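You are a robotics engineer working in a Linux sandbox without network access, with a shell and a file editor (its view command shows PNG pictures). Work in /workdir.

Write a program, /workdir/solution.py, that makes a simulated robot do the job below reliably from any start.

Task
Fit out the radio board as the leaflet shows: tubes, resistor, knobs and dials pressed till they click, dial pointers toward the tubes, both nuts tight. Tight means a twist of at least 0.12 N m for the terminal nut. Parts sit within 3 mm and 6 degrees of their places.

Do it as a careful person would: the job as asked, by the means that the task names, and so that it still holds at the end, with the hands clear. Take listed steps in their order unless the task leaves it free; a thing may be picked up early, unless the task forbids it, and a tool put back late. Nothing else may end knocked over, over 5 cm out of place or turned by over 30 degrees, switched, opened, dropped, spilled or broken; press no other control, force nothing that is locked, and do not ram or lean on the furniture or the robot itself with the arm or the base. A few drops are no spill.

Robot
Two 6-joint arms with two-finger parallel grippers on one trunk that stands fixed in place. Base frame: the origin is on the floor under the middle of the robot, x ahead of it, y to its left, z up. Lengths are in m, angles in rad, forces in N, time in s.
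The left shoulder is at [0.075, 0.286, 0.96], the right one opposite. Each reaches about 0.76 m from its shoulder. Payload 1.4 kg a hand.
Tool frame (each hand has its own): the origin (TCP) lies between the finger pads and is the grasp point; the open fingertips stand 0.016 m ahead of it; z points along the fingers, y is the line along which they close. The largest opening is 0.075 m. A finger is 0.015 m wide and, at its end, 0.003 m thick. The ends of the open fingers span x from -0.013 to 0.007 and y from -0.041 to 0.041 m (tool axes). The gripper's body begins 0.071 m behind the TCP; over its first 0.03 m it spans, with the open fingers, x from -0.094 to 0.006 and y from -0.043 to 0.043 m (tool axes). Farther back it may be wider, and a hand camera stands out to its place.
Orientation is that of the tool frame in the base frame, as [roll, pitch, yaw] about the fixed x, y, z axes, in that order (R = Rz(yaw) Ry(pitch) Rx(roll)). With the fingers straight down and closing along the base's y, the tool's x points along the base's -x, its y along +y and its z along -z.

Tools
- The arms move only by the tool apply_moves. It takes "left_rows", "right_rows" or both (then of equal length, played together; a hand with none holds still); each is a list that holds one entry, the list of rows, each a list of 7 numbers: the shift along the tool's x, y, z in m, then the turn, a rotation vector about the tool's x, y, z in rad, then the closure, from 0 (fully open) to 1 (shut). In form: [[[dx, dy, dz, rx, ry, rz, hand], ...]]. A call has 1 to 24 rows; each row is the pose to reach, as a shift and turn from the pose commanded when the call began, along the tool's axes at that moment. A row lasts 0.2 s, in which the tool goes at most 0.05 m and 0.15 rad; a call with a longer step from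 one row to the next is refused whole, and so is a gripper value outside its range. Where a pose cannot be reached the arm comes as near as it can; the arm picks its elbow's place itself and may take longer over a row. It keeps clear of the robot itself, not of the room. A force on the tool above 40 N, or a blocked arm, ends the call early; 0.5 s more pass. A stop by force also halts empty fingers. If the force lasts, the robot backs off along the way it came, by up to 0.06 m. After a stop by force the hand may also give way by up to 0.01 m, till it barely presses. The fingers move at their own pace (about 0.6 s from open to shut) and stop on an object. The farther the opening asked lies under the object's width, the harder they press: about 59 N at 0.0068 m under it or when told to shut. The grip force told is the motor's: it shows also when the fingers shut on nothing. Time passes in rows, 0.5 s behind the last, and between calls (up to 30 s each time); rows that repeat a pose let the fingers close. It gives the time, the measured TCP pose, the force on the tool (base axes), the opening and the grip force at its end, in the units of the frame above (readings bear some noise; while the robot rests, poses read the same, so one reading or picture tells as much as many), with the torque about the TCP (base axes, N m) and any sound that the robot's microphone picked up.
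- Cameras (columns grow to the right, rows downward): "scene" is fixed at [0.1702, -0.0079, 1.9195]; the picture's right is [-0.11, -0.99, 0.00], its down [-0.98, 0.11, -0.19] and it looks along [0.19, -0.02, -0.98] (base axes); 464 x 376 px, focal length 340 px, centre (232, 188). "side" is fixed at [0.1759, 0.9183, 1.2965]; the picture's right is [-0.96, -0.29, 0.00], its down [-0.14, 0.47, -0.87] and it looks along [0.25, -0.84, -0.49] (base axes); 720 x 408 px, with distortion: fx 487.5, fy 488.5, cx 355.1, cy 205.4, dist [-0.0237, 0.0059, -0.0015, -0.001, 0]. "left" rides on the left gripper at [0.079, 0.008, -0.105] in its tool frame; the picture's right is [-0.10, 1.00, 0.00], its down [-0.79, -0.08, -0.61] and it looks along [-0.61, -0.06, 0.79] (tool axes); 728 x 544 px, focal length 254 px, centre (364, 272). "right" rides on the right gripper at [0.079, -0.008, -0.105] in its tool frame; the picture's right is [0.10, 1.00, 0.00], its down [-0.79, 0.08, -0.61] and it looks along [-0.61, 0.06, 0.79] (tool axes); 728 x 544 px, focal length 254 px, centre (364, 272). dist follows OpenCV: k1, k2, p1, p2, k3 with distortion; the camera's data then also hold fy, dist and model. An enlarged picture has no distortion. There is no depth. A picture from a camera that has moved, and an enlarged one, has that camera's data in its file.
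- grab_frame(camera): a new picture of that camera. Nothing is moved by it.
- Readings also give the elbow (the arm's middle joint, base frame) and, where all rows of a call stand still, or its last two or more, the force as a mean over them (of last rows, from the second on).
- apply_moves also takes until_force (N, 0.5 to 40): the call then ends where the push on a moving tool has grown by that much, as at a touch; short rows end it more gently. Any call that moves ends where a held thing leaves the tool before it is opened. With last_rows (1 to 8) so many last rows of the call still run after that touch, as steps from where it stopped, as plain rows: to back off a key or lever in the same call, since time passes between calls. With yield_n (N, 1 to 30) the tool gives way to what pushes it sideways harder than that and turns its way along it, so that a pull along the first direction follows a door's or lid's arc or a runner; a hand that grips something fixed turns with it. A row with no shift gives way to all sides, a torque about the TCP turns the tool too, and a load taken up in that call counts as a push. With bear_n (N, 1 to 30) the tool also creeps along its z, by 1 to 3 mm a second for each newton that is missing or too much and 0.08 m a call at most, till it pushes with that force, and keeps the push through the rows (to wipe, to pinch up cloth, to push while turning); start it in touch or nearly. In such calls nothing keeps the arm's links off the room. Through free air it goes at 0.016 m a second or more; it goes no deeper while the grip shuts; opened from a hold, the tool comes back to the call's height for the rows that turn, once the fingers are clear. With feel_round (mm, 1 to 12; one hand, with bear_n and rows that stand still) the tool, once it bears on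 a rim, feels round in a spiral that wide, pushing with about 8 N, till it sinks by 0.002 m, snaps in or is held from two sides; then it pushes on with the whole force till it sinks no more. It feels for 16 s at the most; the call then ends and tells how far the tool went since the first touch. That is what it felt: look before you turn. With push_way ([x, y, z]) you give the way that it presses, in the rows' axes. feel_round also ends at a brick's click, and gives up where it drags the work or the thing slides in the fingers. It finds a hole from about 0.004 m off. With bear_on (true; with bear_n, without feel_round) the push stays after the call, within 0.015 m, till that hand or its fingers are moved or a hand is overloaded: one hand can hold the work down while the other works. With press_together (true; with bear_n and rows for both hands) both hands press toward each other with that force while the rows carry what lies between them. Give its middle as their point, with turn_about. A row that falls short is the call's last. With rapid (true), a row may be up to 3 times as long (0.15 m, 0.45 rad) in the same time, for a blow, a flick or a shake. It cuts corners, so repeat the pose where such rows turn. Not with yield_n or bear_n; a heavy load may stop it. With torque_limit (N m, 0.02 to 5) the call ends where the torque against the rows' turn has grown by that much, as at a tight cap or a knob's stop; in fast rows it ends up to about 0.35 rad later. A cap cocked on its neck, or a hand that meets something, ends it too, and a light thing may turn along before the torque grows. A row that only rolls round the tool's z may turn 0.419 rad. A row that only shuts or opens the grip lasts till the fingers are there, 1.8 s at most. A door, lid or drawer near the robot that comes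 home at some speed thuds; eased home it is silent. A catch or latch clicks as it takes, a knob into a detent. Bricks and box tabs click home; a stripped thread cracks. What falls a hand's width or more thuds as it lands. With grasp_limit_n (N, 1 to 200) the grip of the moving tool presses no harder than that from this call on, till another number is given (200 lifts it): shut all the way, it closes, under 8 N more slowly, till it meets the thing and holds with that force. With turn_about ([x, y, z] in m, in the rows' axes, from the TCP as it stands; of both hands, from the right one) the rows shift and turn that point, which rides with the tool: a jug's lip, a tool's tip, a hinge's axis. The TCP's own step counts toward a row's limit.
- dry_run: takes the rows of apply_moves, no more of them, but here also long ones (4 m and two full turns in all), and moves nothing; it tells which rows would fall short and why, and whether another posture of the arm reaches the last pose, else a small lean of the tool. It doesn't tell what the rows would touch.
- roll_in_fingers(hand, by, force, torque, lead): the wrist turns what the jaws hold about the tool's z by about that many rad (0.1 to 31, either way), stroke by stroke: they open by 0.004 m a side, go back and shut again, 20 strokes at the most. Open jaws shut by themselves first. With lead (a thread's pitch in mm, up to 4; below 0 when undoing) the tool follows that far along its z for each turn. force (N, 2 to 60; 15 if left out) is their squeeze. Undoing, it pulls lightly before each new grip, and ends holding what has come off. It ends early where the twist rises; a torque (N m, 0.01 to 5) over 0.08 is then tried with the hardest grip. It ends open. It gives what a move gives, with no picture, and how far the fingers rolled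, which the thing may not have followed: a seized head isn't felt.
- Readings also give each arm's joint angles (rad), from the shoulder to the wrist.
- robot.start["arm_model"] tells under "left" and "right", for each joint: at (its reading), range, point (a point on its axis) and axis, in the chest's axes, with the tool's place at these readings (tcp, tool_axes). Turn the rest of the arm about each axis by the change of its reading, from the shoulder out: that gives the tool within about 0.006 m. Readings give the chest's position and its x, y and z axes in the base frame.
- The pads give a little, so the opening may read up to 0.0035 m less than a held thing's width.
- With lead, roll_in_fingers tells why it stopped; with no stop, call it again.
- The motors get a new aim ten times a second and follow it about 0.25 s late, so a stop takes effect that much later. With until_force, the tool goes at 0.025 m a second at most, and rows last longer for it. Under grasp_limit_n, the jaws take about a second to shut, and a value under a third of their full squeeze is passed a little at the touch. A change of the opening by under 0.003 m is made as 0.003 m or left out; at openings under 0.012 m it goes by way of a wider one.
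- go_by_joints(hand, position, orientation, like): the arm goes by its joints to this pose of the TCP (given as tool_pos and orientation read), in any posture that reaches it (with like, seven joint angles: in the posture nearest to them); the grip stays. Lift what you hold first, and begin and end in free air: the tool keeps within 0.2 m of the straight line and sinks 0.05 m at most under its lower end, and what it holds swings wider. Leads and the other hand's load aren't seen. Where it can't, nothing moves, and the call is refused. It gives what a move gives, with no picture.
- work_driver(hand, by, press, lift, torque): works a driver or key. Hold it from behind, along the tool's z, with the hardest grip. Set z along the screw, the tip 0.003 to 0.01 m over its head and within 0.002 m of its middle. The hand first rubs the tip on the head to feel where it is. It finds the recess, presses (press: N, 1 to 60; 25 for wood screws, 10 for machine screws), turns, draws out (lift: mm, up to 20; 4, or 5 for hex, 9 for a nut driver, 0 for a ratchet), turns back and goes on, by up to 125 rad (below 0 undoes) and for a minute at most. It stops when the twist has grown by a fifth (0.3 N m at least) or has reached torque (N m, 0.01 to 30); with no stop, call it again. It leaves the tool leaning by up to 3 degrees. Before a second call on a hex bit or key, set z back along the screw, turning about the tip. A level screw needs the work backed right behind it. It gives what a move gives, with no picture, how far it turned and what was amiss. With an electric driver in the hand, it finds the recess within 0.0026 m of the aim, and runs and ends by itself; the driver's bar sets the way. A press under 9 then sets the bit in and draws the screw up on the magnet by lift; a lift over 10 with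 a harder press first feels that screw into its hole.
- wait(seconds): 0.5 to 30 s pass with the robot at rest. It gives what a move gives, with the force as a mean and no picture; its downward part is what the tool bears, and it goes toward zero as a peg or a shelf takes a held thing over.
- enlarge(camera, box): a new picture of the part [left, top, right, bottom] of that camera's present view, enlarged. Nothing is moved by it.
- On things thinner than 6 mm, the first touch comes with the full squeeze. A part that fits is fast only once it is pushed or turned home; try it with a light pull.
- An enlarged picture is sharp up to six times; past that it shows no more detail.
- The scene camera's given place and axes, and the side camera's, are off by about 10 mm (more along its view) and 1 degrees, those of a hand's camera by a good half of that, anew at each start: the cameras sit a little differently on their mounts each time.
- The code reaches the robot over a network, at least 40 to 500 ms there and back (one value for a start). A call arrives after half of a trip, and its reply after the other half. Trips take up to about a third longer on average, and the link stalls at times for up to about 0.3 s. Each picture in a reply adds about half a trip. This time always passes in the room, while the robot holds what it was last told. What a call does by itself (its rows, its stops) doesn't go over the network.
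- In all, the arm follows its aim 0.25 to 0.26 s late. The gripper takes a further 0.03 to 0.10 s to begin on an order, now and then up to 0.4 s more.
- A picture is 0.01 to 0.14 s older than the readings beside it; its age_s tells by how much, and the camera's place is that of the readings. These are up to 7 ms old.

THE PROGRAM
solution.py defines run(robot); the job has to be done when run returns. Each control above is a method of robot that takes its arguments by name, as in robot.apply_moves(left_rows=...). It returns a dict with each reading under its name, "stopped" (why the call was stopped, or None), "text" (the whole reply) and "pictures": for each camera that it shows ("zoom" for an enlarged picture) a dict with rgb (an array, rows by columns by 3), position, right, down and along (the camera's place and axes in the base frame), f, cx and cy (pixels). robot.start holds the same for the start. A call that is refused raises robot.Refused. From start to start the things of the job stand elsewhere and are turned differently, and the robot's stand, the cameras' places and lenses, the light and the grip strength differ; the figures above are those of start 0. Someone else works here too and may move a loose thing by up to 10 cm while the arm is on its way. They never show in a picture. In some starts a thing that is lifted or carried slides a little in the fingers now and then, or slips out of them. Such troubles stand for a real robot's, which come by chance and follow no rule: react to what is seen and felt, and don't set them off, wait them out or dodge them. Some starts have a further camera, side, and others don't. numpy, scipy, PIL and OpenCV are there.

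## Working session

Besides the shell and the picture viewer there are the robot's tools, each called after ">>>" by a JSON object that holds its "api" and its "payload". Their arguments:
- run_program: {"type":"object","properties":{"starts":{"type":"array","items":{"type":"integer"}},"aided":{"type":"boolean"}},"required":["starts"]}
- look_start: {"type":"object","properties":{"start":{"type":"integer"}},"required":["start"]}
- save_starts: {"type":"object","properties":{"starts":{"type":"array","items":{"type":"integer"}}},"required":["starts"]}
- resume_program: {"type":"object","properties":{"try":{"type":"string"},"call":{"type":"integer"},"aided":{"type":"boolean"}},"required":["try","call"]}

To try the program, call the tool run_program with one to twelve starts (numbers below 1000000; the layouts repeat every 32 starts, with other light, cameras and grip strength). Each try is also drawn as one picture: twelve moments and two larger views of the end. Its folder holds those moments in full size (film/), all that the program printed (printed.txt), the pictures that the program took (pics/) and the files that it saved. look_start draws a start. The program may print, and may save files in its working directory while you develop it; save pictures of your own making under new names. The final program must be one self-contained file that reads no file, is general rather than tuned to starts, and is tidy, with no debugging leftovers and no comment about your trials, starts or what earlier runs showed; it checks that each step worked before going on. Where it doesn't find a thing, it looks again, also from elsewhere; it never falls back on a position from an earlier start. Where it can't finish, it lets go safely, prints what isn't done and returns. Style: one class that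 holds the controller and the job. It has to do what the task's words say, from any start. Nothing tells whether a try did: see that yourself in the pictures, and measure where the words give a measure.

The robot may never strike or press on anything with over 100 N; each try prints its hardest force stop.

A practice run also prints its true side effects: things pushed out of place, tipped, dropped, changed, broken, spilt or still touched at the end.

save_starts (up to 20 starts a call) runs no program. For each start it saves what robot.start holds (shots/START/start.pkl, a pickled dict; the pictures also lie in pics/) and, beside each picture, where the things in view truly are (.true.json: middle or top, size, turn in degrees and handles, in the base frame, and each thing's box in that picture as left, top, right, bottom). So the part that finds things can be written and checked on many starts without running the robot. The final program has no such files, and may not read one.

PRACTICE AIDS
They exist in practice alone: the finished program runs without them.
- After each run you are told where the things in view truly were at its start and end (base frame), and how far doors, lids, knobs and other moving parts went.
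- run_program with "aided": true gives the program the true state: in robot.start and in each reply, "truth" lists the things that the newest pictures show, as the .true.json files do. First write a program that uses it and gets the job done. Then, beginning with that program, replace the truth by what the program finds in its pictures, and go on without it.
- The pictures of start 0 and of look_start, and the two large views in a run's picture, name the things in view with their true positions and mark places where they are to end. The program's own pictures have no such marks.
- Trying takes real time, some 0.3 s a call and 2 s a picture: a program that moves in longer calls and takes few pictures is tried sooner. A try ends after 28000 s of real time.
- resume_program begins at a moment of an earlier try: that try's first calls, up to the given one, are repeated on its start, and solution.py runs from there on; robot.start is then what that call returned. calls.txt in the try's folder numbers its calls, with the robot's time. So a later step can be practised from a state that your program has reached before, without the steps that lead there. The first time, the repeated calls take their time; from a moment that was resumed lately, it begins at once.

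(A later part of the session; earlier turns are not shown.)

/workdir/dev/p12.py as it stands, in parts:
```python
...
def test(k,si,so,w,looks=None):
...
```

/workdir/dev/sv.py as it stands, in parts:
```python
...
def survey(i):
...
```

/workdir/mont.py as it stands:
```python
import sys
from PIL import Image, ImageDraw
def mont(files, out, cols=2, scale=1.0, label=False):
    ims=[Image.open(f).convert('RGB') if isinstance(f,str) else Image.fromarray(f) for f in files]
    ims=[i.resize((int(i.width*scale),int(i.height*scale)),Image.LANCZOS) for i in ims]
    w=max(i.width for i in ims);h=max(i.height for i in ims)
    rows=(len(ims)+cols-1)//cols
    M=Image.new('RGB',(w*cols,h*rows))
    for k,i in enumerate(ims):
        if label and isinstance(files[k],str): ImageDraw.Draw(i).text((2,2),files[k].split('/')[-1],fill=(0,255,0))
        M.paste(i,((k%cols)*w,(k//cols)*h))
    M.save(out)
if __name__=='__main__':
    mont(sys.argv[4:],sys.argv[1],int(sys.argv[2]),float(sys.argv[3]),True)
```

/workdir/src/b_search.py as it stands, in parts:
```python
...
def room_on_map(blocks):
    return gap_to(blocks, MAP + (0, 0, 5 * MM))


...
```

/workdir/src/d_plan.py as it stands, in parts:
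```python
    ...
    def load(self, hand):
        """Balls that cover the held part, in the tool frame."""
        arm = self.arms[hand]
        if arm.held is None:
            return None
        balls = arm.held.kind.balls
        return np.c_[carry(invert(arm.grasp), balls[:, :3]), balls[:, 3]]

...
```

```bash
cd /workdir; cat dev/p5.py dev/p8.py dev/p9.py dev/p12.py dev/p10.py; cat dev/sv.py; ls runs tmp
```

```text
exec(open('dev/sv.py').read())
IDS=list(range(15))+[16,19]
NAME={'silvered amplifier tube':'silvered tube','amber detector tube':'amber tube','copper shield can':'can','tuning dial':'dial','rheostat knob':'knob','terminal nut':'nut'}
WANT={k:sum(p.kind.name==k for p in PLACES) for k in KINDS}
def prep(i):
    D,V,B=survey(i); V=[v for v in V if v.tag=='survey']; f=f'tmp/furn{i}.pkl'
    if not os.path.exists(f): pickle.dump(spot_furniture(V,B),open(f,'wb'))
    bl,table=pickle.load(open(f,'rb')); bl=bl+[place_block(B,BOARD_BLOCKS[0])]
    for v in V: v.wood=wood_map(v,table,bl)
    return V,B,bl,table
def mid(K,T): return (T@(0,0,K.height/2,1))[:3]
if __name__=='__main__':
  for i in map(int,sys.argv[1:]):
    t0=time.time(); V,B,bl,table=prep(i)
    maps={h:tint_maps(V,h) for h in (.007,.017,.035,.06)}
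    allowed=table&(room_on_map(bl[:2]+bl[-1:])>0); C=[]
    TT=[(NAME.get(t['name'],t['name']),np.array(t['centre'])) for t in things(i)]
    for K in KINDS.values():
        for r,rest in enumerate(K.rests):
            for sc,T in spot_parts(maps,K,rest,allowed,2*WANT[K.name]+3 if r==0 else WANT[K.name]+1):
                for flip in ((0,np.pi) if abs(rest[2,2])<.9 and K.name!='resistor' else (0,)):
                    P=T@invert(rest)@turn(Z,flip)@rest; res=[]
                    for BACKDROP in (SHINY,WOOD): res.append(check_part(V,K,P))
                    m=mid(K,res[0][0]); n,c=min(TT,key=lambda t:length(t[1]-m))
                    C.append(dict(kind=K.name,rest=r,flip=flip,tint=sc,P=P,fit=res,near=n,d=length(c-m),d0=length(c-mid(K,P)),d1=length(c-mid(K,res[1][0]))))
    pickle.dump(C,open(f'tmp/cand{i}.pkl','wb')); print(i,len(C),round(time.time()-t0),'wall',invert(bl[0][0])[1,3]+.5,len(bl))
exec(open('dev/p5.py').read().split("if __name__")[0])
ORDER=['green coil','red coil','blue coil','amber tube','can','dial','silvered tube','knob','nut','resistor']
for i in map(int,sys.argv[1:]):
    t0=time.time(); V,B,bl,table=prep(i)
    maps={h:tint_maps(V,h) for h in (.007,.017,.035,.06)}
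    taken=bl[:2]+bl[-1:]; R={}; BC=B[:3,3]
    for k in ORDER:
        K=KINDS[k]; R[k]=search_parts(V,maps,K,table,taken,WANT[k])
        for c in R[k][:WANT[k]]: taken+=blocks_of(K,c[1])
    pickle.dump((R,B,time.time()-t0),open(f'tmp/res{i}.pkl','wb'))
exec(open('dev/p5.py').read().split("if __name__")[0])
import collections; G=collections.defaultdict(list); N=collections.defaultdict(list)
for i in IDS:
    R,B,t=pickle.load(open(f'tmp/res{i}.pkl','rb')); TT=[(NAME.get(t['name'],t['name']),np.array(t['centre'])) for t in things(i)][1:]
    pairs=[(n,c,min((mid(KINDS[n],r[1]) for r in R[n][:WANT[n]]),key=lambda m:length(m-c),default=c+1)) for n,c in TT]
    P=np.array([p[1] for p in pairs]); Q=np.array([p[2] for p in pairs])
    f=lambda x:(carry(shift(x[0],x[1])@turn(Z,x[2]),P)-Q)
    e=f(least_squares(lambda x:f(x)[:,:2].ravel(),[0,0,0],loss='cauchy',f_scale=.003).x)*1e3
    print(i,round(t),'med',np.median(length(e)).round(1),[(p[0],p[1].round(2).tolist(),d.round().tolist()) for p,d in zip(pairs,e) if length(d)>8],{k:len(R[k]) for k in R if len(R[k])<WANT[k]})
    for k in R: G[k]+=[(r[0],r[2],r[3],i) for r in R[k][:WANT[k]]]; N[k]+=[(r[0],r[2],r[3],i) for r in R[k][WANT[k]:WANT[k]+1]]
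for k in G: print(k,'\n  worst',*np.array(sorted(G[k])[:4]),'\n  next ',*np.array(sorted(N[k])[::-1][:4]))
exec(open('dev/p5.py').read().split("if __name__")[0])
GT=pickle.load(open('tmp/gt.pkl','rb'))
ORDER=['green coil','red coil','blue coil','amber tube','can','dial','silvered tube','knob','nut','resistor']
def spot(maps,K,rest,allowed,count,si,so,w,looks,mask):
    terms,cells=[],K.radius/CELL
    for along,names in looks or K.looks:
        x,y,z,_=rest@(0,0,along*MM,1); level=maps[min(maps,key=lambda h:abs(h-z))]
        inside,around=np.minimum(sum(level[n] for n in names.split()),1),np.minimum(sum(level.values()),1)
        m=np.float32(mask)
        terms.append((blur(inside*m,si*cells)-w*blur(around*m,so*cells)/(blur(m,so*cells)+.05),x,y))
    yaws=np.arange(0,360,10)*DEG if abs(rest[2,2])<.9 else [0.]
    return [(s,p@rest) for s,p in match(lambda _:terms,yaws,allowed,count)]
M={}
for i in IDS:
    maps,B,bl,table=pickle.load(open(f'tmp/maps{i}.pkl','rb')); M[i]=maps,bl,table,room_on_map(bl[:2]+bl[-1:])
def test(k,si,so,w,looks=None):
    K=KINDS[k]; ranks=[];D=[];sc=[]
    for i in IDS:
        maps,bl,table,room=M[i]; maps={h:{n:m.astype(np.float32) for n,m in l.items()} for h,l in maps.items()}
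        room=room.copy()
        for n,c in GT[i]:
            if ORDER.index(n)<ORDER.index(k): room=np.minimum(room,length(MAP[...,:2]-c[:2])-KINDS[n].radius*(1.5 if 'tube' in n else 1))
        P=spot(maps,K,K.rests[0],table&(room>.6*K.radius),25,si,so,w,looks,table&(room>0))
        for n,c in GT[i]:
            if n==k and not (k=='red coil' and i in(4,11)) and c[2]<.785:
                d=[length((mid(K,p)-c)[:2]) for s,p in P]; j=[j for j in range(len(d)) if d[j]<.018]
                ranks.append((j[0] if j else 99,i)); D.append(d[j[0]] if j else np.nan); sc.append(P[j[0]][0] if j else np.nan)
    print(k,si,so,w,'worst',[tuple(r) for r in sorted(ranks)[::-1][:6]],'d',np.nanpercentile(D,[50,90])*1e3,'score',np.nanpercentile(sc,[0,10,50]))
if __name__=='__main__':
    for k in ['amber tube','can','dial','silvered tube','knob','nut','resistor']:
        for a in ((.4,1.8,.7),(.4,1.8,1),(.4,1.2,.7)): test(k,*a)
exec(open('dev/p5.py').read().split("if __name__")[0]); exec(open('dev/refine.py').read().split('\n',1)[1])
out=[]
for a in sys.argv[1:]:
    i,k,j=a.split(':'); i=int(i); k=[n for n in KINDS if n.startswith(k)][0]; K=KINDS[k]; R,B,t=pickle.load(open(f'tmp/res{i}.pkl','rb'))
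    D,V,B=survey(i); V=[v for v in V if v.tag=='survey']; r=R[k][int(j)]; pose=r[1]; corners=corners_of(K,pose)
    vs=sorted((view for view in V if (sample(view.clear, project(view, corners)[None]) == 255).sum() > 6), key=lambda view: length(eye_in(view, pose)) / view.focal)[:3]
    for v in (vs+vs+vs)[:3]:
        f=fit_edges([v],lambda e:plain_edges(K,e),pose,resting(K,pose,4,.3,.2,6),(8,4,2),SLACK)
        im=crop(v,part_edges(K,eye(v,f.pose),np.array(SHINY)),f.pose,210,pad=14); cv2.putText(im,f'{a} {f.share:.2f}',(2,12),0,.45,(0,255,0)); out.append(im)
mont(out,'tmp/a.png',9)
exec(open('/workdir/dev/lib.py').read())
from truth import things
def survey(i):
    D=load(f'01[23]_start{i}'); V=[]
    for r in D['views']:
        e=D['by'][r['n']]; p=list(e['pics'].values())[0]; h=r['hand']; er=D['arms'][h].errors
        T=tool_pose(h,r['angles'],er); im=rgb(e['file'])
        v=SimpleNamespace(smoothed={},hand=h,angles=r['angles'],tag=r['tag'],pose=T@camera_mount(h,er),focal=p['f'],centre=np.array([p['cx'],p['cy']]),image=np.sqrt(im.astype(np.float32)/255+.01),clear=np.zeros(im.shape[:2],np.uint8),rgb=im,file=e['file'])
        v.clear[3:-3,3:-3]=255
        for c in finger_corners(0)+[BODY]: hide(v,carry(T,c))
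        V.append(v)
    x,y,yaw=D['board'][-1]
    return D,V,shift(x,y,TABLE+BOARD_TOP)@turn(Z,yaw)
def ray(v,u): return v.pose[:3,3], unit(v.pose[:3,:3]@np.r_[(np.array(u)+.5-v.centre)/v.focal,1])
def tri(*rs):
    A=sum(np.eye(3)-np.outer(d,d) for o,d in rs); return np.linalg.solve(A,sum((np.eye(3)-np.outer(d,d))@o for o,d in rs))
def hit(v,u,z=TABLE):
    o,d=ray(v,u); return o+d*(z-o[2])/d[2]
def rawview(f,h):
    c=json.load(open(f.replace('.png','.json'))); im=rgb(f)
    given=np.eye(4);given[:3,:3]=Rotation.from_matrix(np.array([c['right'],c['down'],c['along']]).T).as_matrix();given[:3,3]=c['position']
    v=SimpleNamespace(smoothed={},image=np.sqrt(im.astype(np.float32)/255+.01),rgb=im,focal=c['f'],centre=np.array([c['cx'],c['cy']]),pose=given,clear=np.zeros(im.shape[:2],np.uint8))
    v.clear[3:-3,3:-3]=255
    for P in finger_corners(0)+[BODY]: hide(v,carry(given@invert(MOUNT[h]),P))
    return v
def draw(v,E,pose,im=None,col=(0,255,0),r=6):
    if im is None: im=v.rgb.copy()
    for u in project(v,carry(pose,E[:,:3])): cv2.circle(im,tuple((u*8).clip(-1e5,1e5).astype(int).tolist()),r,col,-1,cv2.LINE_AA,3)
    return im
def eye(v,pose): return (invert(pose)@v.pose[:,3])[:3]
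def logview(D,r):
    if isinstance(r,int): r=[v for v in D['views'] if v['n']==r][0]
    e=D['by'][r['n']]; p=list(e['pics'].values())[0]; im=rgb(e['file']); T=tool_pose(r['hand'],r['angles'],r['errors'])
    v=SimpleNamespace(smoothed={},hand=r['hand'],angles=r['angles'],tag=r['tag'],n=r['n'],tool=T,grasp=r.get('grasp'),pose=r['pose'].copy(),focal=p['f'],centre=np.array([p['cx'],p['cy']]),image=np.sqrt(im.astype(np.float32)/255+.01),clear=np.zeros(im.shape[:2],np.uint8),rgb=im,file=e['file'])
    v.clear[3:-3,3:-3]=255
    for c in finger_corners(r['width'])+[BODY]: hide(v,carry(T,c))
    return v
def rectify(v,pose,rmax,z0,z1,ppm=None,gamma=.6,side=None):
    e=eye(v,pose); s=unit(np.r_[-e[1],e[0],0]) if side is None else np.array(side,float); ppm=ppm or 520/max(2*rmax,z1-z0)
    r,z=np.meshgrid(np.arange(-rmax,rmax,1/ppm),np.arange(z1,z0,-1/ppm))
    P=(r[...,None]*s+z[...,None]*np.array([0,0,1]))*MM
    im=((sample(v.rgb,project(v,P@pose[:3,:3].T+pose[:3,3]))/255.)**gamma*255).astype(np.uint8); g=im.copy()
    st=5 if ppm>8 else 10
    for a in range(-100,100,st):
        x=int((a+rmax)*ppm); y=int((z1-a)*ppm); cv2.line(g,(x,0),(x,999),(0,255,255)); cv2.line(g,(0,y),(999,y),(0,255,255))
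        cv2.putText(im,str(a),(x+1,10),0,.35,(255,255,255)); cv2.putText(im,str(a),(1,y-1),0,.35,(255,255,255))
    return (im*.8+g*.2).astype(np.uint8)
runs:
002_start0
004_start0
005_start0
006_start0
006_start6
006_start7
007_start0
008_start0
009_start0
010_start0
011_start0
012_start0
012_start1
012_start2
012_start3
012_start4
012_start5
012_start6
012_start7
012_start8
012_start9
013_start10
013_start11
013_start12
013_start13
013_start14
013_start15
013_start16
013_start17
013_start18
013_start19
014_start0
015_start0
016_start0
017_start0
018_start0
019_start0
020_start0
021_start0
022_start0
023_start0
024_start0

tmp:
a.png
all_0.py
all_1.py
all_2.py
all_3.py
all_4.py
all_5.py
all_6.py
b.png
bp.pkl
cand0.pkl
cand1.pkl
cand10.pkl
cand11.pkl
cand12.pkl
cand13.pkl
cand14.pkl
cand16.pkl
cand19.pkl
cand2.pkl
cand3.pkl
cand4.pkl
cand5.pkl
cand6.pkl
cand7.pkl
cand8.pkl
cand9.pkl
furn0.pkl
furn1.pkl
furn10.pkl
furn11.pkl
furn12.pkl
furn13.pkl
furn14.pkl
furn16.pkl
furn19.pkl
furn2.pkl
furn3.pkl
furn4.pkl
furn5.pkl
furn6.pkl
furn7.pkl
furn8.pkl
furn9.pkl
gt.pkl
m.png
m1.png
m2.png
maps0.pkl
maps1.pkl
maps10.pkl
maps11.pkl
maps12.pkl
maps13.pkl
maps14.pkl
maps16.pkl
maps19.pkl
maps2.pkl
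maps3.pkl
maps4.pkl
maps5.pkl
maps6.pkl
maps7.pkl
maps8.pkl
maps9.pkl
q.py
res0.pkl
res1.pkl
res10.pkl
res11.pkl
res12.pkl
res13.pkl
res14.pkl
res16.pkl
res19.pkl
res2.pkl
res3.pkl
res4.pkl
res5.pkl
res6.pkl
res7.pkl
res8.pkl
res9.pkl
src_v1
```

```bash
cd /workdir; cat dev/lib.py; cat dev/refine.py | head -30; cat truth.py; ls runs/012_start0 runs/012_start0/pics | head -60; cat dev/x2.py | head -50
```

```text
import sys,glob,pickle,time,json,os
sys.path[:0]=['/workdir']
_src=''.join(open(_f).read() for _f in sorted(glob.glob('/workdir/src/[a-y]_*.py')))
_p=f'/workdir/tmp/all_{os.getpid()%7}.py'; open(_p,'w').write(_src)
exec(compile(_src,_p,'exec'))
exec(open('/workdir/dev/tap.py').read())
from mont import mont
def load(run):
    d=sorted(glob.glob(f'/workdir/runs/{run}'))[-1];D=pickle.load(open(d+'/log.pkl','rb'))
    F=sorted((f for f in glob.glob(d+'/pics/*.png') if not f.split('/')[-1].startswith('000')),key=lambda f:int(f.split('/')[-1].split('_')[0]))
    P=[e for e in D['log'] if e['pics']]
    assert len(F)>=len(P),(len(F),len(P))
    for e,f in zip(P,F[len(F)-len(P):]): e['file']=f
    D['by']={e['n']:e for e in D['log']};D['dir']=d;return D
def rgb(f): return cv2.cvtColor(cv2.imread(f),cv2.COLOR_BGR2RGB)
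exec(open('/workdir/dev/sv.py').read())
import copy
def found_points(v,E,pose,reach):
    mid=project(v,carry(pose,E[:,:3])); ok=sample(v.clear,mid[None])[0]==255
    F=find_edges(v,E,pose,reach*MM); k=(F[:,10:]*np.exp(-.5*(F[:,7:10]/reach/MM*1.5)**2)).argmax(1); i=np.arange(len(F))
    return E[ok],np.c_[F[:,:6],F[i,7+k],F[i,10+k]]
def bundle(solid,items,reaches=(1.5,1,.7,.5,.4,.3),backdrop=SHINY,fixed=(),sig=1.,pose_sig=(5,5,5,5,5,.01)):
    """items: list of [views, pose]; refines nodes and poses jointly"""
    solid=copy.deepcopy(solid); N0=solid.nodes.copy(); n=N0.size; poses=[p for _,p in items]
    for reach in reaches:
        N=solid.nodes; A=[];b=[];w=[]
        for j,(views,_) in enumerate(items):
          for v in views:
            E,F=found_points(v,solid_edges(solid,eye(v,poses[j]),np.array(backdrop),.7*MM),poses[j],reach)
            for e,f in zip(E,F):
                rz=np.array([np.hypot(*e[:2]),e[2]]); d=N[1:]-N[:-1]; t=np.clip(((rz-N[:-1])*d).sum(1)/((d*d).sum(1)+1e-15),0,1); k=length(N[:-1]+t[:,None]*d-rz).argmin()
                g=np.array([f[:2]@unit(e[:2]),f[2]]); row=np.zeros(N.shape); row[k]=g*(1-t[k]); row[k+1]=g*t[k]
                pr=np.zeros(6*len(items)); pr[6*j:6*j+6]=f[:6]
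                A.append(np.r_[row.ravel(),pr]); b.append(f[6]); w.append(f[7])
        A,b,w=map(np.array,(A,b,w)); x=np.zeros(A.shape[1])
        s=np.full(N0.shape,sig*MM); s[N0[:,0]==0,0]=1e-8
        for k,c in fixed: s[k,c]=1e-8
        Pn=np.r_[1/s.ravel()**2,np.tile(np.diag(certainty(*pose_sig)),len(items))]; m=np.r_[(N-N0).ravel(),np.zeros(6*len(items))]
        for sh in (.8,.5,.4,.3,.3):
            W=w/(1+((b-A@x)/max(sh*reach*MM,.12*MM))**2)**2/(.4*MM)**2; H=A.T@(A*W[:,None]); x=np.linalg.solve(H+np.diag(Pn),A.T@(W*b)-Pn*m)
        solid.nodes=N+x[:n].reshape(-1,2); poses=[p@to_pose(x[n+6*j:n+6*j+6]) for j,p in enumerate(poses)]
    sd=np.sqrt(np.diag(np.linalg.inv(H+np.diag(Pn))))[:n].reshape(-1,2)
    print(np.c_[N0/MM,solid.nodes/MM,sd/MM], 'inl',(w*(abs(b-A@x)<.15*MM)).mean())
    return solid,poses
def crop(v,E,pose,size=640,gamma=.6,pad=25):
import json,glob
def things(i):
    T=[]
    for f in glob.glob(f'/workdir/shots/{i}/pics/*.true.json'):
        for t in json.load(open(f))['things']:
            if not any(u['name']==t['name'] and u['centre']==t['centre'] for u in T): T.append(t)
    return T
runs/012_start0:
calls.txt
film
film.png
log.pkl
pics
printed.txt
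solution.py

runs/012_start0/pics:
000_left.json
000_left.png
000_right.json
000_right.png
000_scene.json
000_scene.png
000_side.json
000_side.png
007_zoom.json
007_zoom.png
010_zoom.json
010_zoom.png
014_zoom.json
014_zoom.png
018_zoom.json
018_zoom.png
022_zoom.json
022_zoom.png
025_zoom.json
025_zoom.png
027_zoom.json
027_zoom.png
030_zoom.json
030_zoom.png
032_zoom.json
032_zoom.png
035_zoom.json
035_zoom.png
037_zoom.json
037_zoom.png
040_zoom.json
040_zoom.png
042_zoom.json
042_zoom.png
045_zoom.json
045_zoom.png
048_zoom.json
048_zoom.png
051_zoom.json
051_zoom.png
054_zoom.json
054_zoom.png
057_zoom.json
057_zoom.png
060_zoom.json
060_zoom.png
063_zoom.json
063_zoom.png
066_zoom.json
066_zoom.png
def run(robot):
    tap, b = harness(robot)
    try:
        for h in SIDE: b.play(h, [PARKED], width=0.0)
        for h in SIDE:
            b.calibrate_arm(h); b.play(h, [PARKED])
        print(b.board_history)
        env0(b); checkpoint(tap, b, 'calibrated')
        def shot(h, p, el, tag, size=.03, dist=(.11, .2), az=None):
            def cost(e):
                c = 3 * abs(np.arcsin(unit(e)[:, 2]) - el * DEG) + 3 * length(e)
                return c if az is None else c + 1 - np.cos(np.arctan2(e[:, 1], e[:, 0]) - az * DEG)
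            a = b.vantage(h, p, cost, dist)
            if a is None: print('none', tag); return
            b.travel(h, a); tap.tag = tag
            b.look(h, p + np.array(grid(*[(-size, size)] * 3)).T * .7)
            if tag.startswith('b'): tap.tag = tag + 'wide'; b.look(h, box=[100, 0, 628, 394])
        mid = lambda k, z: (b.parts[k].pose @ (0, 0, z * MM, 1))[:3]
        bp = lambda x, y, z: (b.board @ (x * MM, y * MM, z * MM, 1))[:3]
        h = 'left'; b.play(h, [PARKED], width=.075)
        shot(h, mid(2, 45), 85, 'tube top', .05); shot(h, mid(2, 45), 20, 'tube low', .05, az=130); shot(h, mid(8, 33), 20, 'can', .045)
        shot(h, bp(-168, -66, 10), 15, 'bpost', .018); shot(h, bp(-140, 64, 10), 20, 'bsocket', .03); shot(h, bp(-50, -62, 10), 15, 'bdial', .015, az=100);  shot(h, bp(-50, -62, 10), 75, 'bdialtop', .015)
        shot(h, mid(4, 45), 80, 'amber', .05)
        b.travel(h, PARKED)
        h = 'right'; b.play(h, [PARKED], width=.075)
        shot(h, mid(7, 28), 15, 'coil', .035); shot(h, mid(13, 10), 20, 'knob', .018); shot(h, mid(11, 12), 20, 'dial', .028); shot(h, mid(16, 22), 80, 'resistor', .03)
        shot(h, mid(14, 6), 20, 'nut', .025); shot(h, mid(14, 6), 60, 'nut', .025)
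        shot(h, bp(160, -36, 8), 15, 'bclips', .025, az=-90); shot(h, bp(160, -36, 8), 80, 'bclipstop', .025); shot(h, bp(113, -70, 10), 15, 'bknob', .015); shot(h, bp(105, 0, 6), 20, 'bcoil', .028)
        b.travel(h, PARKED)
    finally: finish(tap, b)
```

View /workdir/start0/pics/000_scene.png

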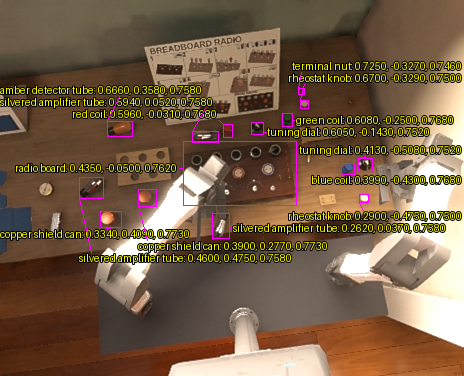

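```bash
cd /workdir; cat mont.py; cat > tmp/q.py <<'E'
exec(open('dev/p5.py').read().split("if __name__")[0])
D,V,B=survey(int(sys.argv[1])); V=[v for v in V if v.tag=='survey']; print(len(V),[v.rgb.shape for v in V][:2],[round(v.focal) for v in V])
mont([cv2.resize(((v.rgb/255.)**.7*255).astype(np.uint8),None,fx=.66,fy=.66,interpolation=cv2.INTER_AREA) for v in V],'tmp/a.png',4)
print([(e['n'],e['name'],e['reply']['time_s']) for e in D['log'] if 'time_s' in e['reply']][::6])
E
python tmp/q.py 7; grep -n "survey" -B8 -A8 runs/012_start7/solution.py | tail -40
```

```text
import sys
from PIL import Image, ImageDraw
def mont(files, out, cols=2, scale=1.0, label=False):
    ims=[Image.open(f).convert('RGB') if isinstance(f,str) else Image.fromarray(f) for f in files]
    ims=[i.resize((int(i.width*scale),int(i.height*scale)),Image.LANCZOS) for i in ims]
    w=max(i.width for i in ims);h=max(i.height for i in ims)
    rows=(len(ims)+cols-1)//cols
    M=Image.new('RGB',(w*cols,h*rows))
    for k,i in enumerate(ims):
        if label and isinstance(files[k],str): ImageDraw.Draw(i).text((2,2),files[k].split('/')[-1],fill=(0,255,0))
        M.paste(i,((k%cols)*w,(k//cols)*h))
    M.save(out)
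if __name__=='__main__':
    mont(sys.argv[4:],sys.argv[1],int(sys.argv[2]),float(sys.argv[3]),True)
14 [(544, 728, 3), (544, 728, 3)] [364, 364, 364, 364, 364, 364, 364, 364, 364, 364, 364, 364, 364, 364]
[(1, 'go_by_joints', 0.8), (9, 'apply_moves', 16.0), (19, 'apply_moves', 36.0), (31, 'apply_moves', 50.3), (42, 'apply_moves', 70.7), (54, 'apply_moves', 90.8)]
619-                b.play(h, [a]); v = look(h, 'cal', points=carry(b.board, np.array(grid((-.17, .17), (-.09, .09), (0,))).T))
620-                f = search_board(v, [b.board]) or search_board(v, spot_board(v))
621-                if f is None: print('lost'); continue
622-                c = invert(b.board) @ f.pose; t = b.tool(h, v.angles)
623-                out(h, S(invert(t) @ f.pose @ invert(b.board) @ t), round(f.share, 2), round(f.count))
624-                b.remember_board(v, f); b.calibrate()
625-            for x, y, hd, lean in ((.28, .14, -.3, 0), (.45, .06, -.45, .4), (.53, .26, -.1, .42), (.48, .32, .7, .3), (.45, .30, 0, .15), (.33, .33, .9, .05), (.3, .3, .1, 0)):
626-                if go(h, shift(x, y * s, .98) @ pointing(hd * s, lean)):
627:                    look(h, 'survey', box=[110, 0, 618, 380])
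628-            park(h)
629-        tap.grab_frame(camera='scene')
630-        print('board', b.board_history, [round(float(length(o[1][:3])), 1) for o in OUT])
631-        for h in SIDE:
632-            e = b.arms[h].errors; (h, e[:12] / DEG, e[12:] / np.repeat([MM, DEG, MM, DEG], 3))
633-    finally:
634-        pickle.dump(dict(log=tap.log, views=views, arms=b.arms, board=b.board_history, sightings=b.sightings), open('log.pkl', 'wb'))
```

View /workdir/tmp/a.png

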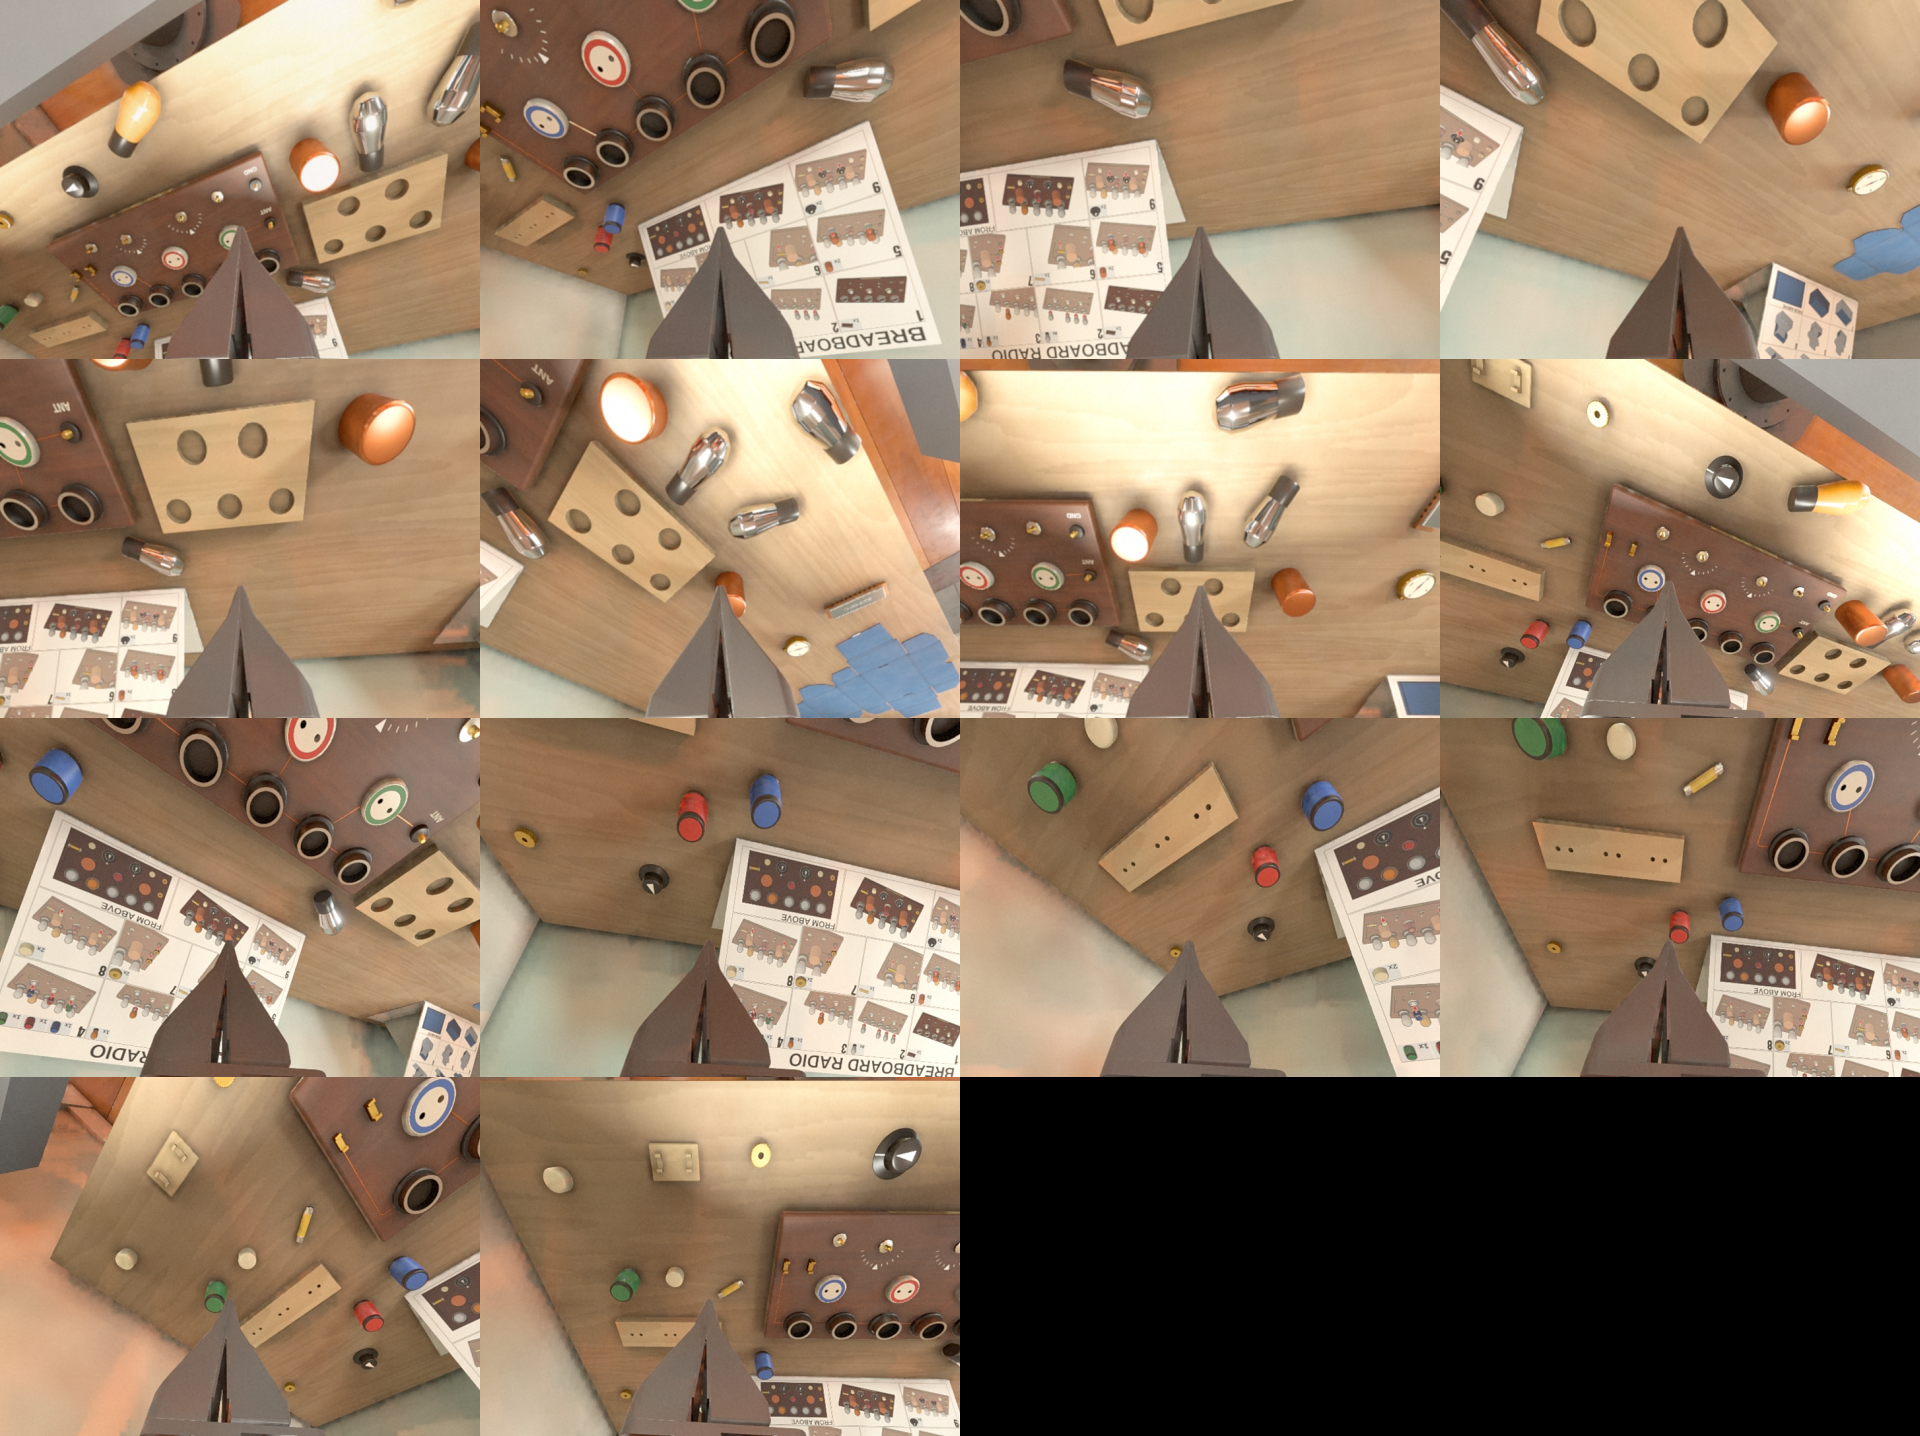

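```bash
cd /workdir; cat > dev/p13.py <<'E'
exec(open('dev/p12.py').read().split("if __name__=='__main__':\n    for k")[0])
ALL=' '.join(TINTS); G='dark grey pale'
if sys.argv[1]=='a':
  for looks in ([(8,'dark grey'),(18,'dark grey'),(40,G),(58,G),(76,G)],[(8,'dark grey'),(18,'dark grey'),(40,ALL),(58,ALL),(76,ALL)]):
    for a in ((.4,1.8,0),(.4,1.8,.35),(.6,1.8,.35)): test('silvered tube',*a,looks)
else:
  for a in ((.4,1.8,0),(.4,1.8,.35),(.6,1.8,.35),(.6,1.8,.7)):
    test('can',*a,[(8,'copper red'),(35,'copper red'),(60,'copper red pale amber')]); test('dial',*a,[(7,'dark grey'),(17,'dark grey pale')]); test('knob',*a); test('nut',*a)
E
time (python dev/p13.py a > tmp/o1 & python dev/p13.py b > tmp/o2; wait); cat tmp/o1 tmp/o2
```

```text
silvered tube 0.4 1.8 0 worst [(99, 14), (99, 12), (99, 11), (99, 7), (99, 7), (99, 7)] d [ 7.15 11.92] score [0.34 0.42 0.5 ]
silvered tube 0.4 1.8 0.35 worst [(99, 7), (99, 7), (99, 5), (99, 3), (24, 14), (17, 11)] d [ 7.09 12.86] score [0.25 0.33 0.42]
silvered tube 0.6 1.8 0.35 worst [(99, 14), (99, 11), (99, 7), (99, 7), (99, 7), (99, 5)] d [ 7.04 12.21] score [0.17 0.27 0.33]
silvered tube 0.4 1.8 0 worst [(99, 14), (99, 13), (99, 11), (99, 7), (99, 7), (99, 7)] d [ 7.29 13.05] score [0.42 0.53 0.62]
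silvered tube 0.4 1.8 0.35 worst [(99, 13), (99, 11), (99, 7), (99, 7), (99, 7), (99, 5)] d [ 7.18 12.97] score [0.34 0.46 0.55]
silvered tube 0.6 1.8 0.35 worst [(99, 14), (99, 11), (99, 7), (99, 7), (99, 7), (99, 7)] d [ 6.69 12.38] score [0.27 0.36 0.44]
can 0.4 1.8 0 worst [(11, 9), (11, 7), (9, 12), (6, 5), (4, 4), (3, 16)] d [13.55 17.23] score [0.29 0.36 0.7 ]
dial 0.4 1.8 0 worst [(99, 5), (23, 11), (22, 1), (19, 7), (13, 2), (11, 12)] d [2.68 6.37] score [0.31 0.37 0.48]
knob 0.4 1.8 0 worst [(99, 5), (99, 0), (23, 11), (20, 19), (18, 12), (17, 19)] d [2.62 4.13] score [0.42 0.48 0.61]
nut 0.4 1.8 0 worst [(99, 10), (99, 7), (14, 6), (9, 1), (4, 5), (3, 14)] d [3.22 4.76] score [0.35 0.57 0.89]
can 0.4 1.8 0.35 worst [(14, 12), (13, 7), (9, 9), (7, 5), (5, 4), (3, 16)] d [13.99 17.34] score [0.19 0.28 0.6 ]
dial 0.4 1.8 0.35 worst [(99, 5), (16, 11), (14, 1), (13, 2), (11, 8), (9, 12)] d [2.68 6.37] score [0.28 0.32 0.44]
knob 0.4 1.8 0.35 worst [(99, 0), (19, 19), (19, 5), (13, 12), (11, 4), (4, 11)] d [2.71 4.15] score [0.33 0.43 0.56]
nut 0.4 1.8 0.35 worst [(99, 10), (99, 7), (11, 6), (4, 10), (4, 1), (3, 5)] d [3.22 4.76] score [0.3  0.52 0.82]
can 0.6 1.8 0.35 worst [(9, 12), (6, 5), (3, 16), (3, 14), (3, 7), (2, 13)] d [10.24 14.25] score [0.21 0.32 0.48]
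dial 0.6 1.8 0.35 worst [(99, 5), (19, 2), (16, 11), (15, 7), (14, 1), (12, 7)] d [4.72 7.01] score [0.19 0.23 0.32]
knob 0.6 1.8 0.35 worst [(99, 5), (99, 0), (20, 19), (14, 12), (14, 11), (13, 4)] d [2.51 4.12] score [0.3  0.34 0.44]
nut 0.6 1.8 0.35 worst [(99, 10), (99, 7), (12, 6), (6, 1), (4, 10), (3, 5)] d [2.62 4.5 ] score [0.23 0.4  0.65]
can 0.6 1.8 0.7 worst [(16, 12), (5, 5), (3, 16), (3, 14), (3, 7), (2, 13)] d [10.07 14.25] score [0.11 0.25 0.4 ]
dial 0.6 1.8 0.7 worst [(99, 5), (21, 2), (13, 1), (8, 8), (5, 12), (5, 6)] d [4.65 7.01] score [0.14 0.19 0.29]
knob 0.6 1.8 0.7 worst [(23, 0), (7, 5), (5, 19), (3, 12), (3, 11), (2, 10)] d [2.51 4.24] score [0.14 0.27 0.39]
nut 0.6 1.8 0.7 worst [(99, 10), (24, 7), (9, 6), (4, 1), (3, 4), (2, 13)] d [2.68 4.74] score [0.12 0.32 0.59]
real	1m10.737s
user	1m21.197s
sys	0m22.820s
```

```bash
cd /workdir; cat > tmp/q.py <<'E'
exec(open('dev/p5.py').read().split("if __name__")[0])
out=[]
for i in map(int,sys.argv[1:]):
    maps,B,bl,table=pickle.load(open(f'tmp/maps{i}.pkl','rb')); L={n:m.astype(np.float32) for n,m in maps[.017].items()}; room=room_on_map(bl[:2]+bl[-1:])
    im=np.stack([L['pale'],L['grey'],L['dark']],-1)*(.3+.7*(table&(room>0)))[...,None]
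    out.append(cv2.resize((im.clip(0,1)*255).astype(np.uint8)[::-1,::-1],None,fx=1.5,fy=1.5))
mont(out,'tmp/a.png',2)
E
python tmp/q.py 7 5 0 14
```

```text
(no output)
```

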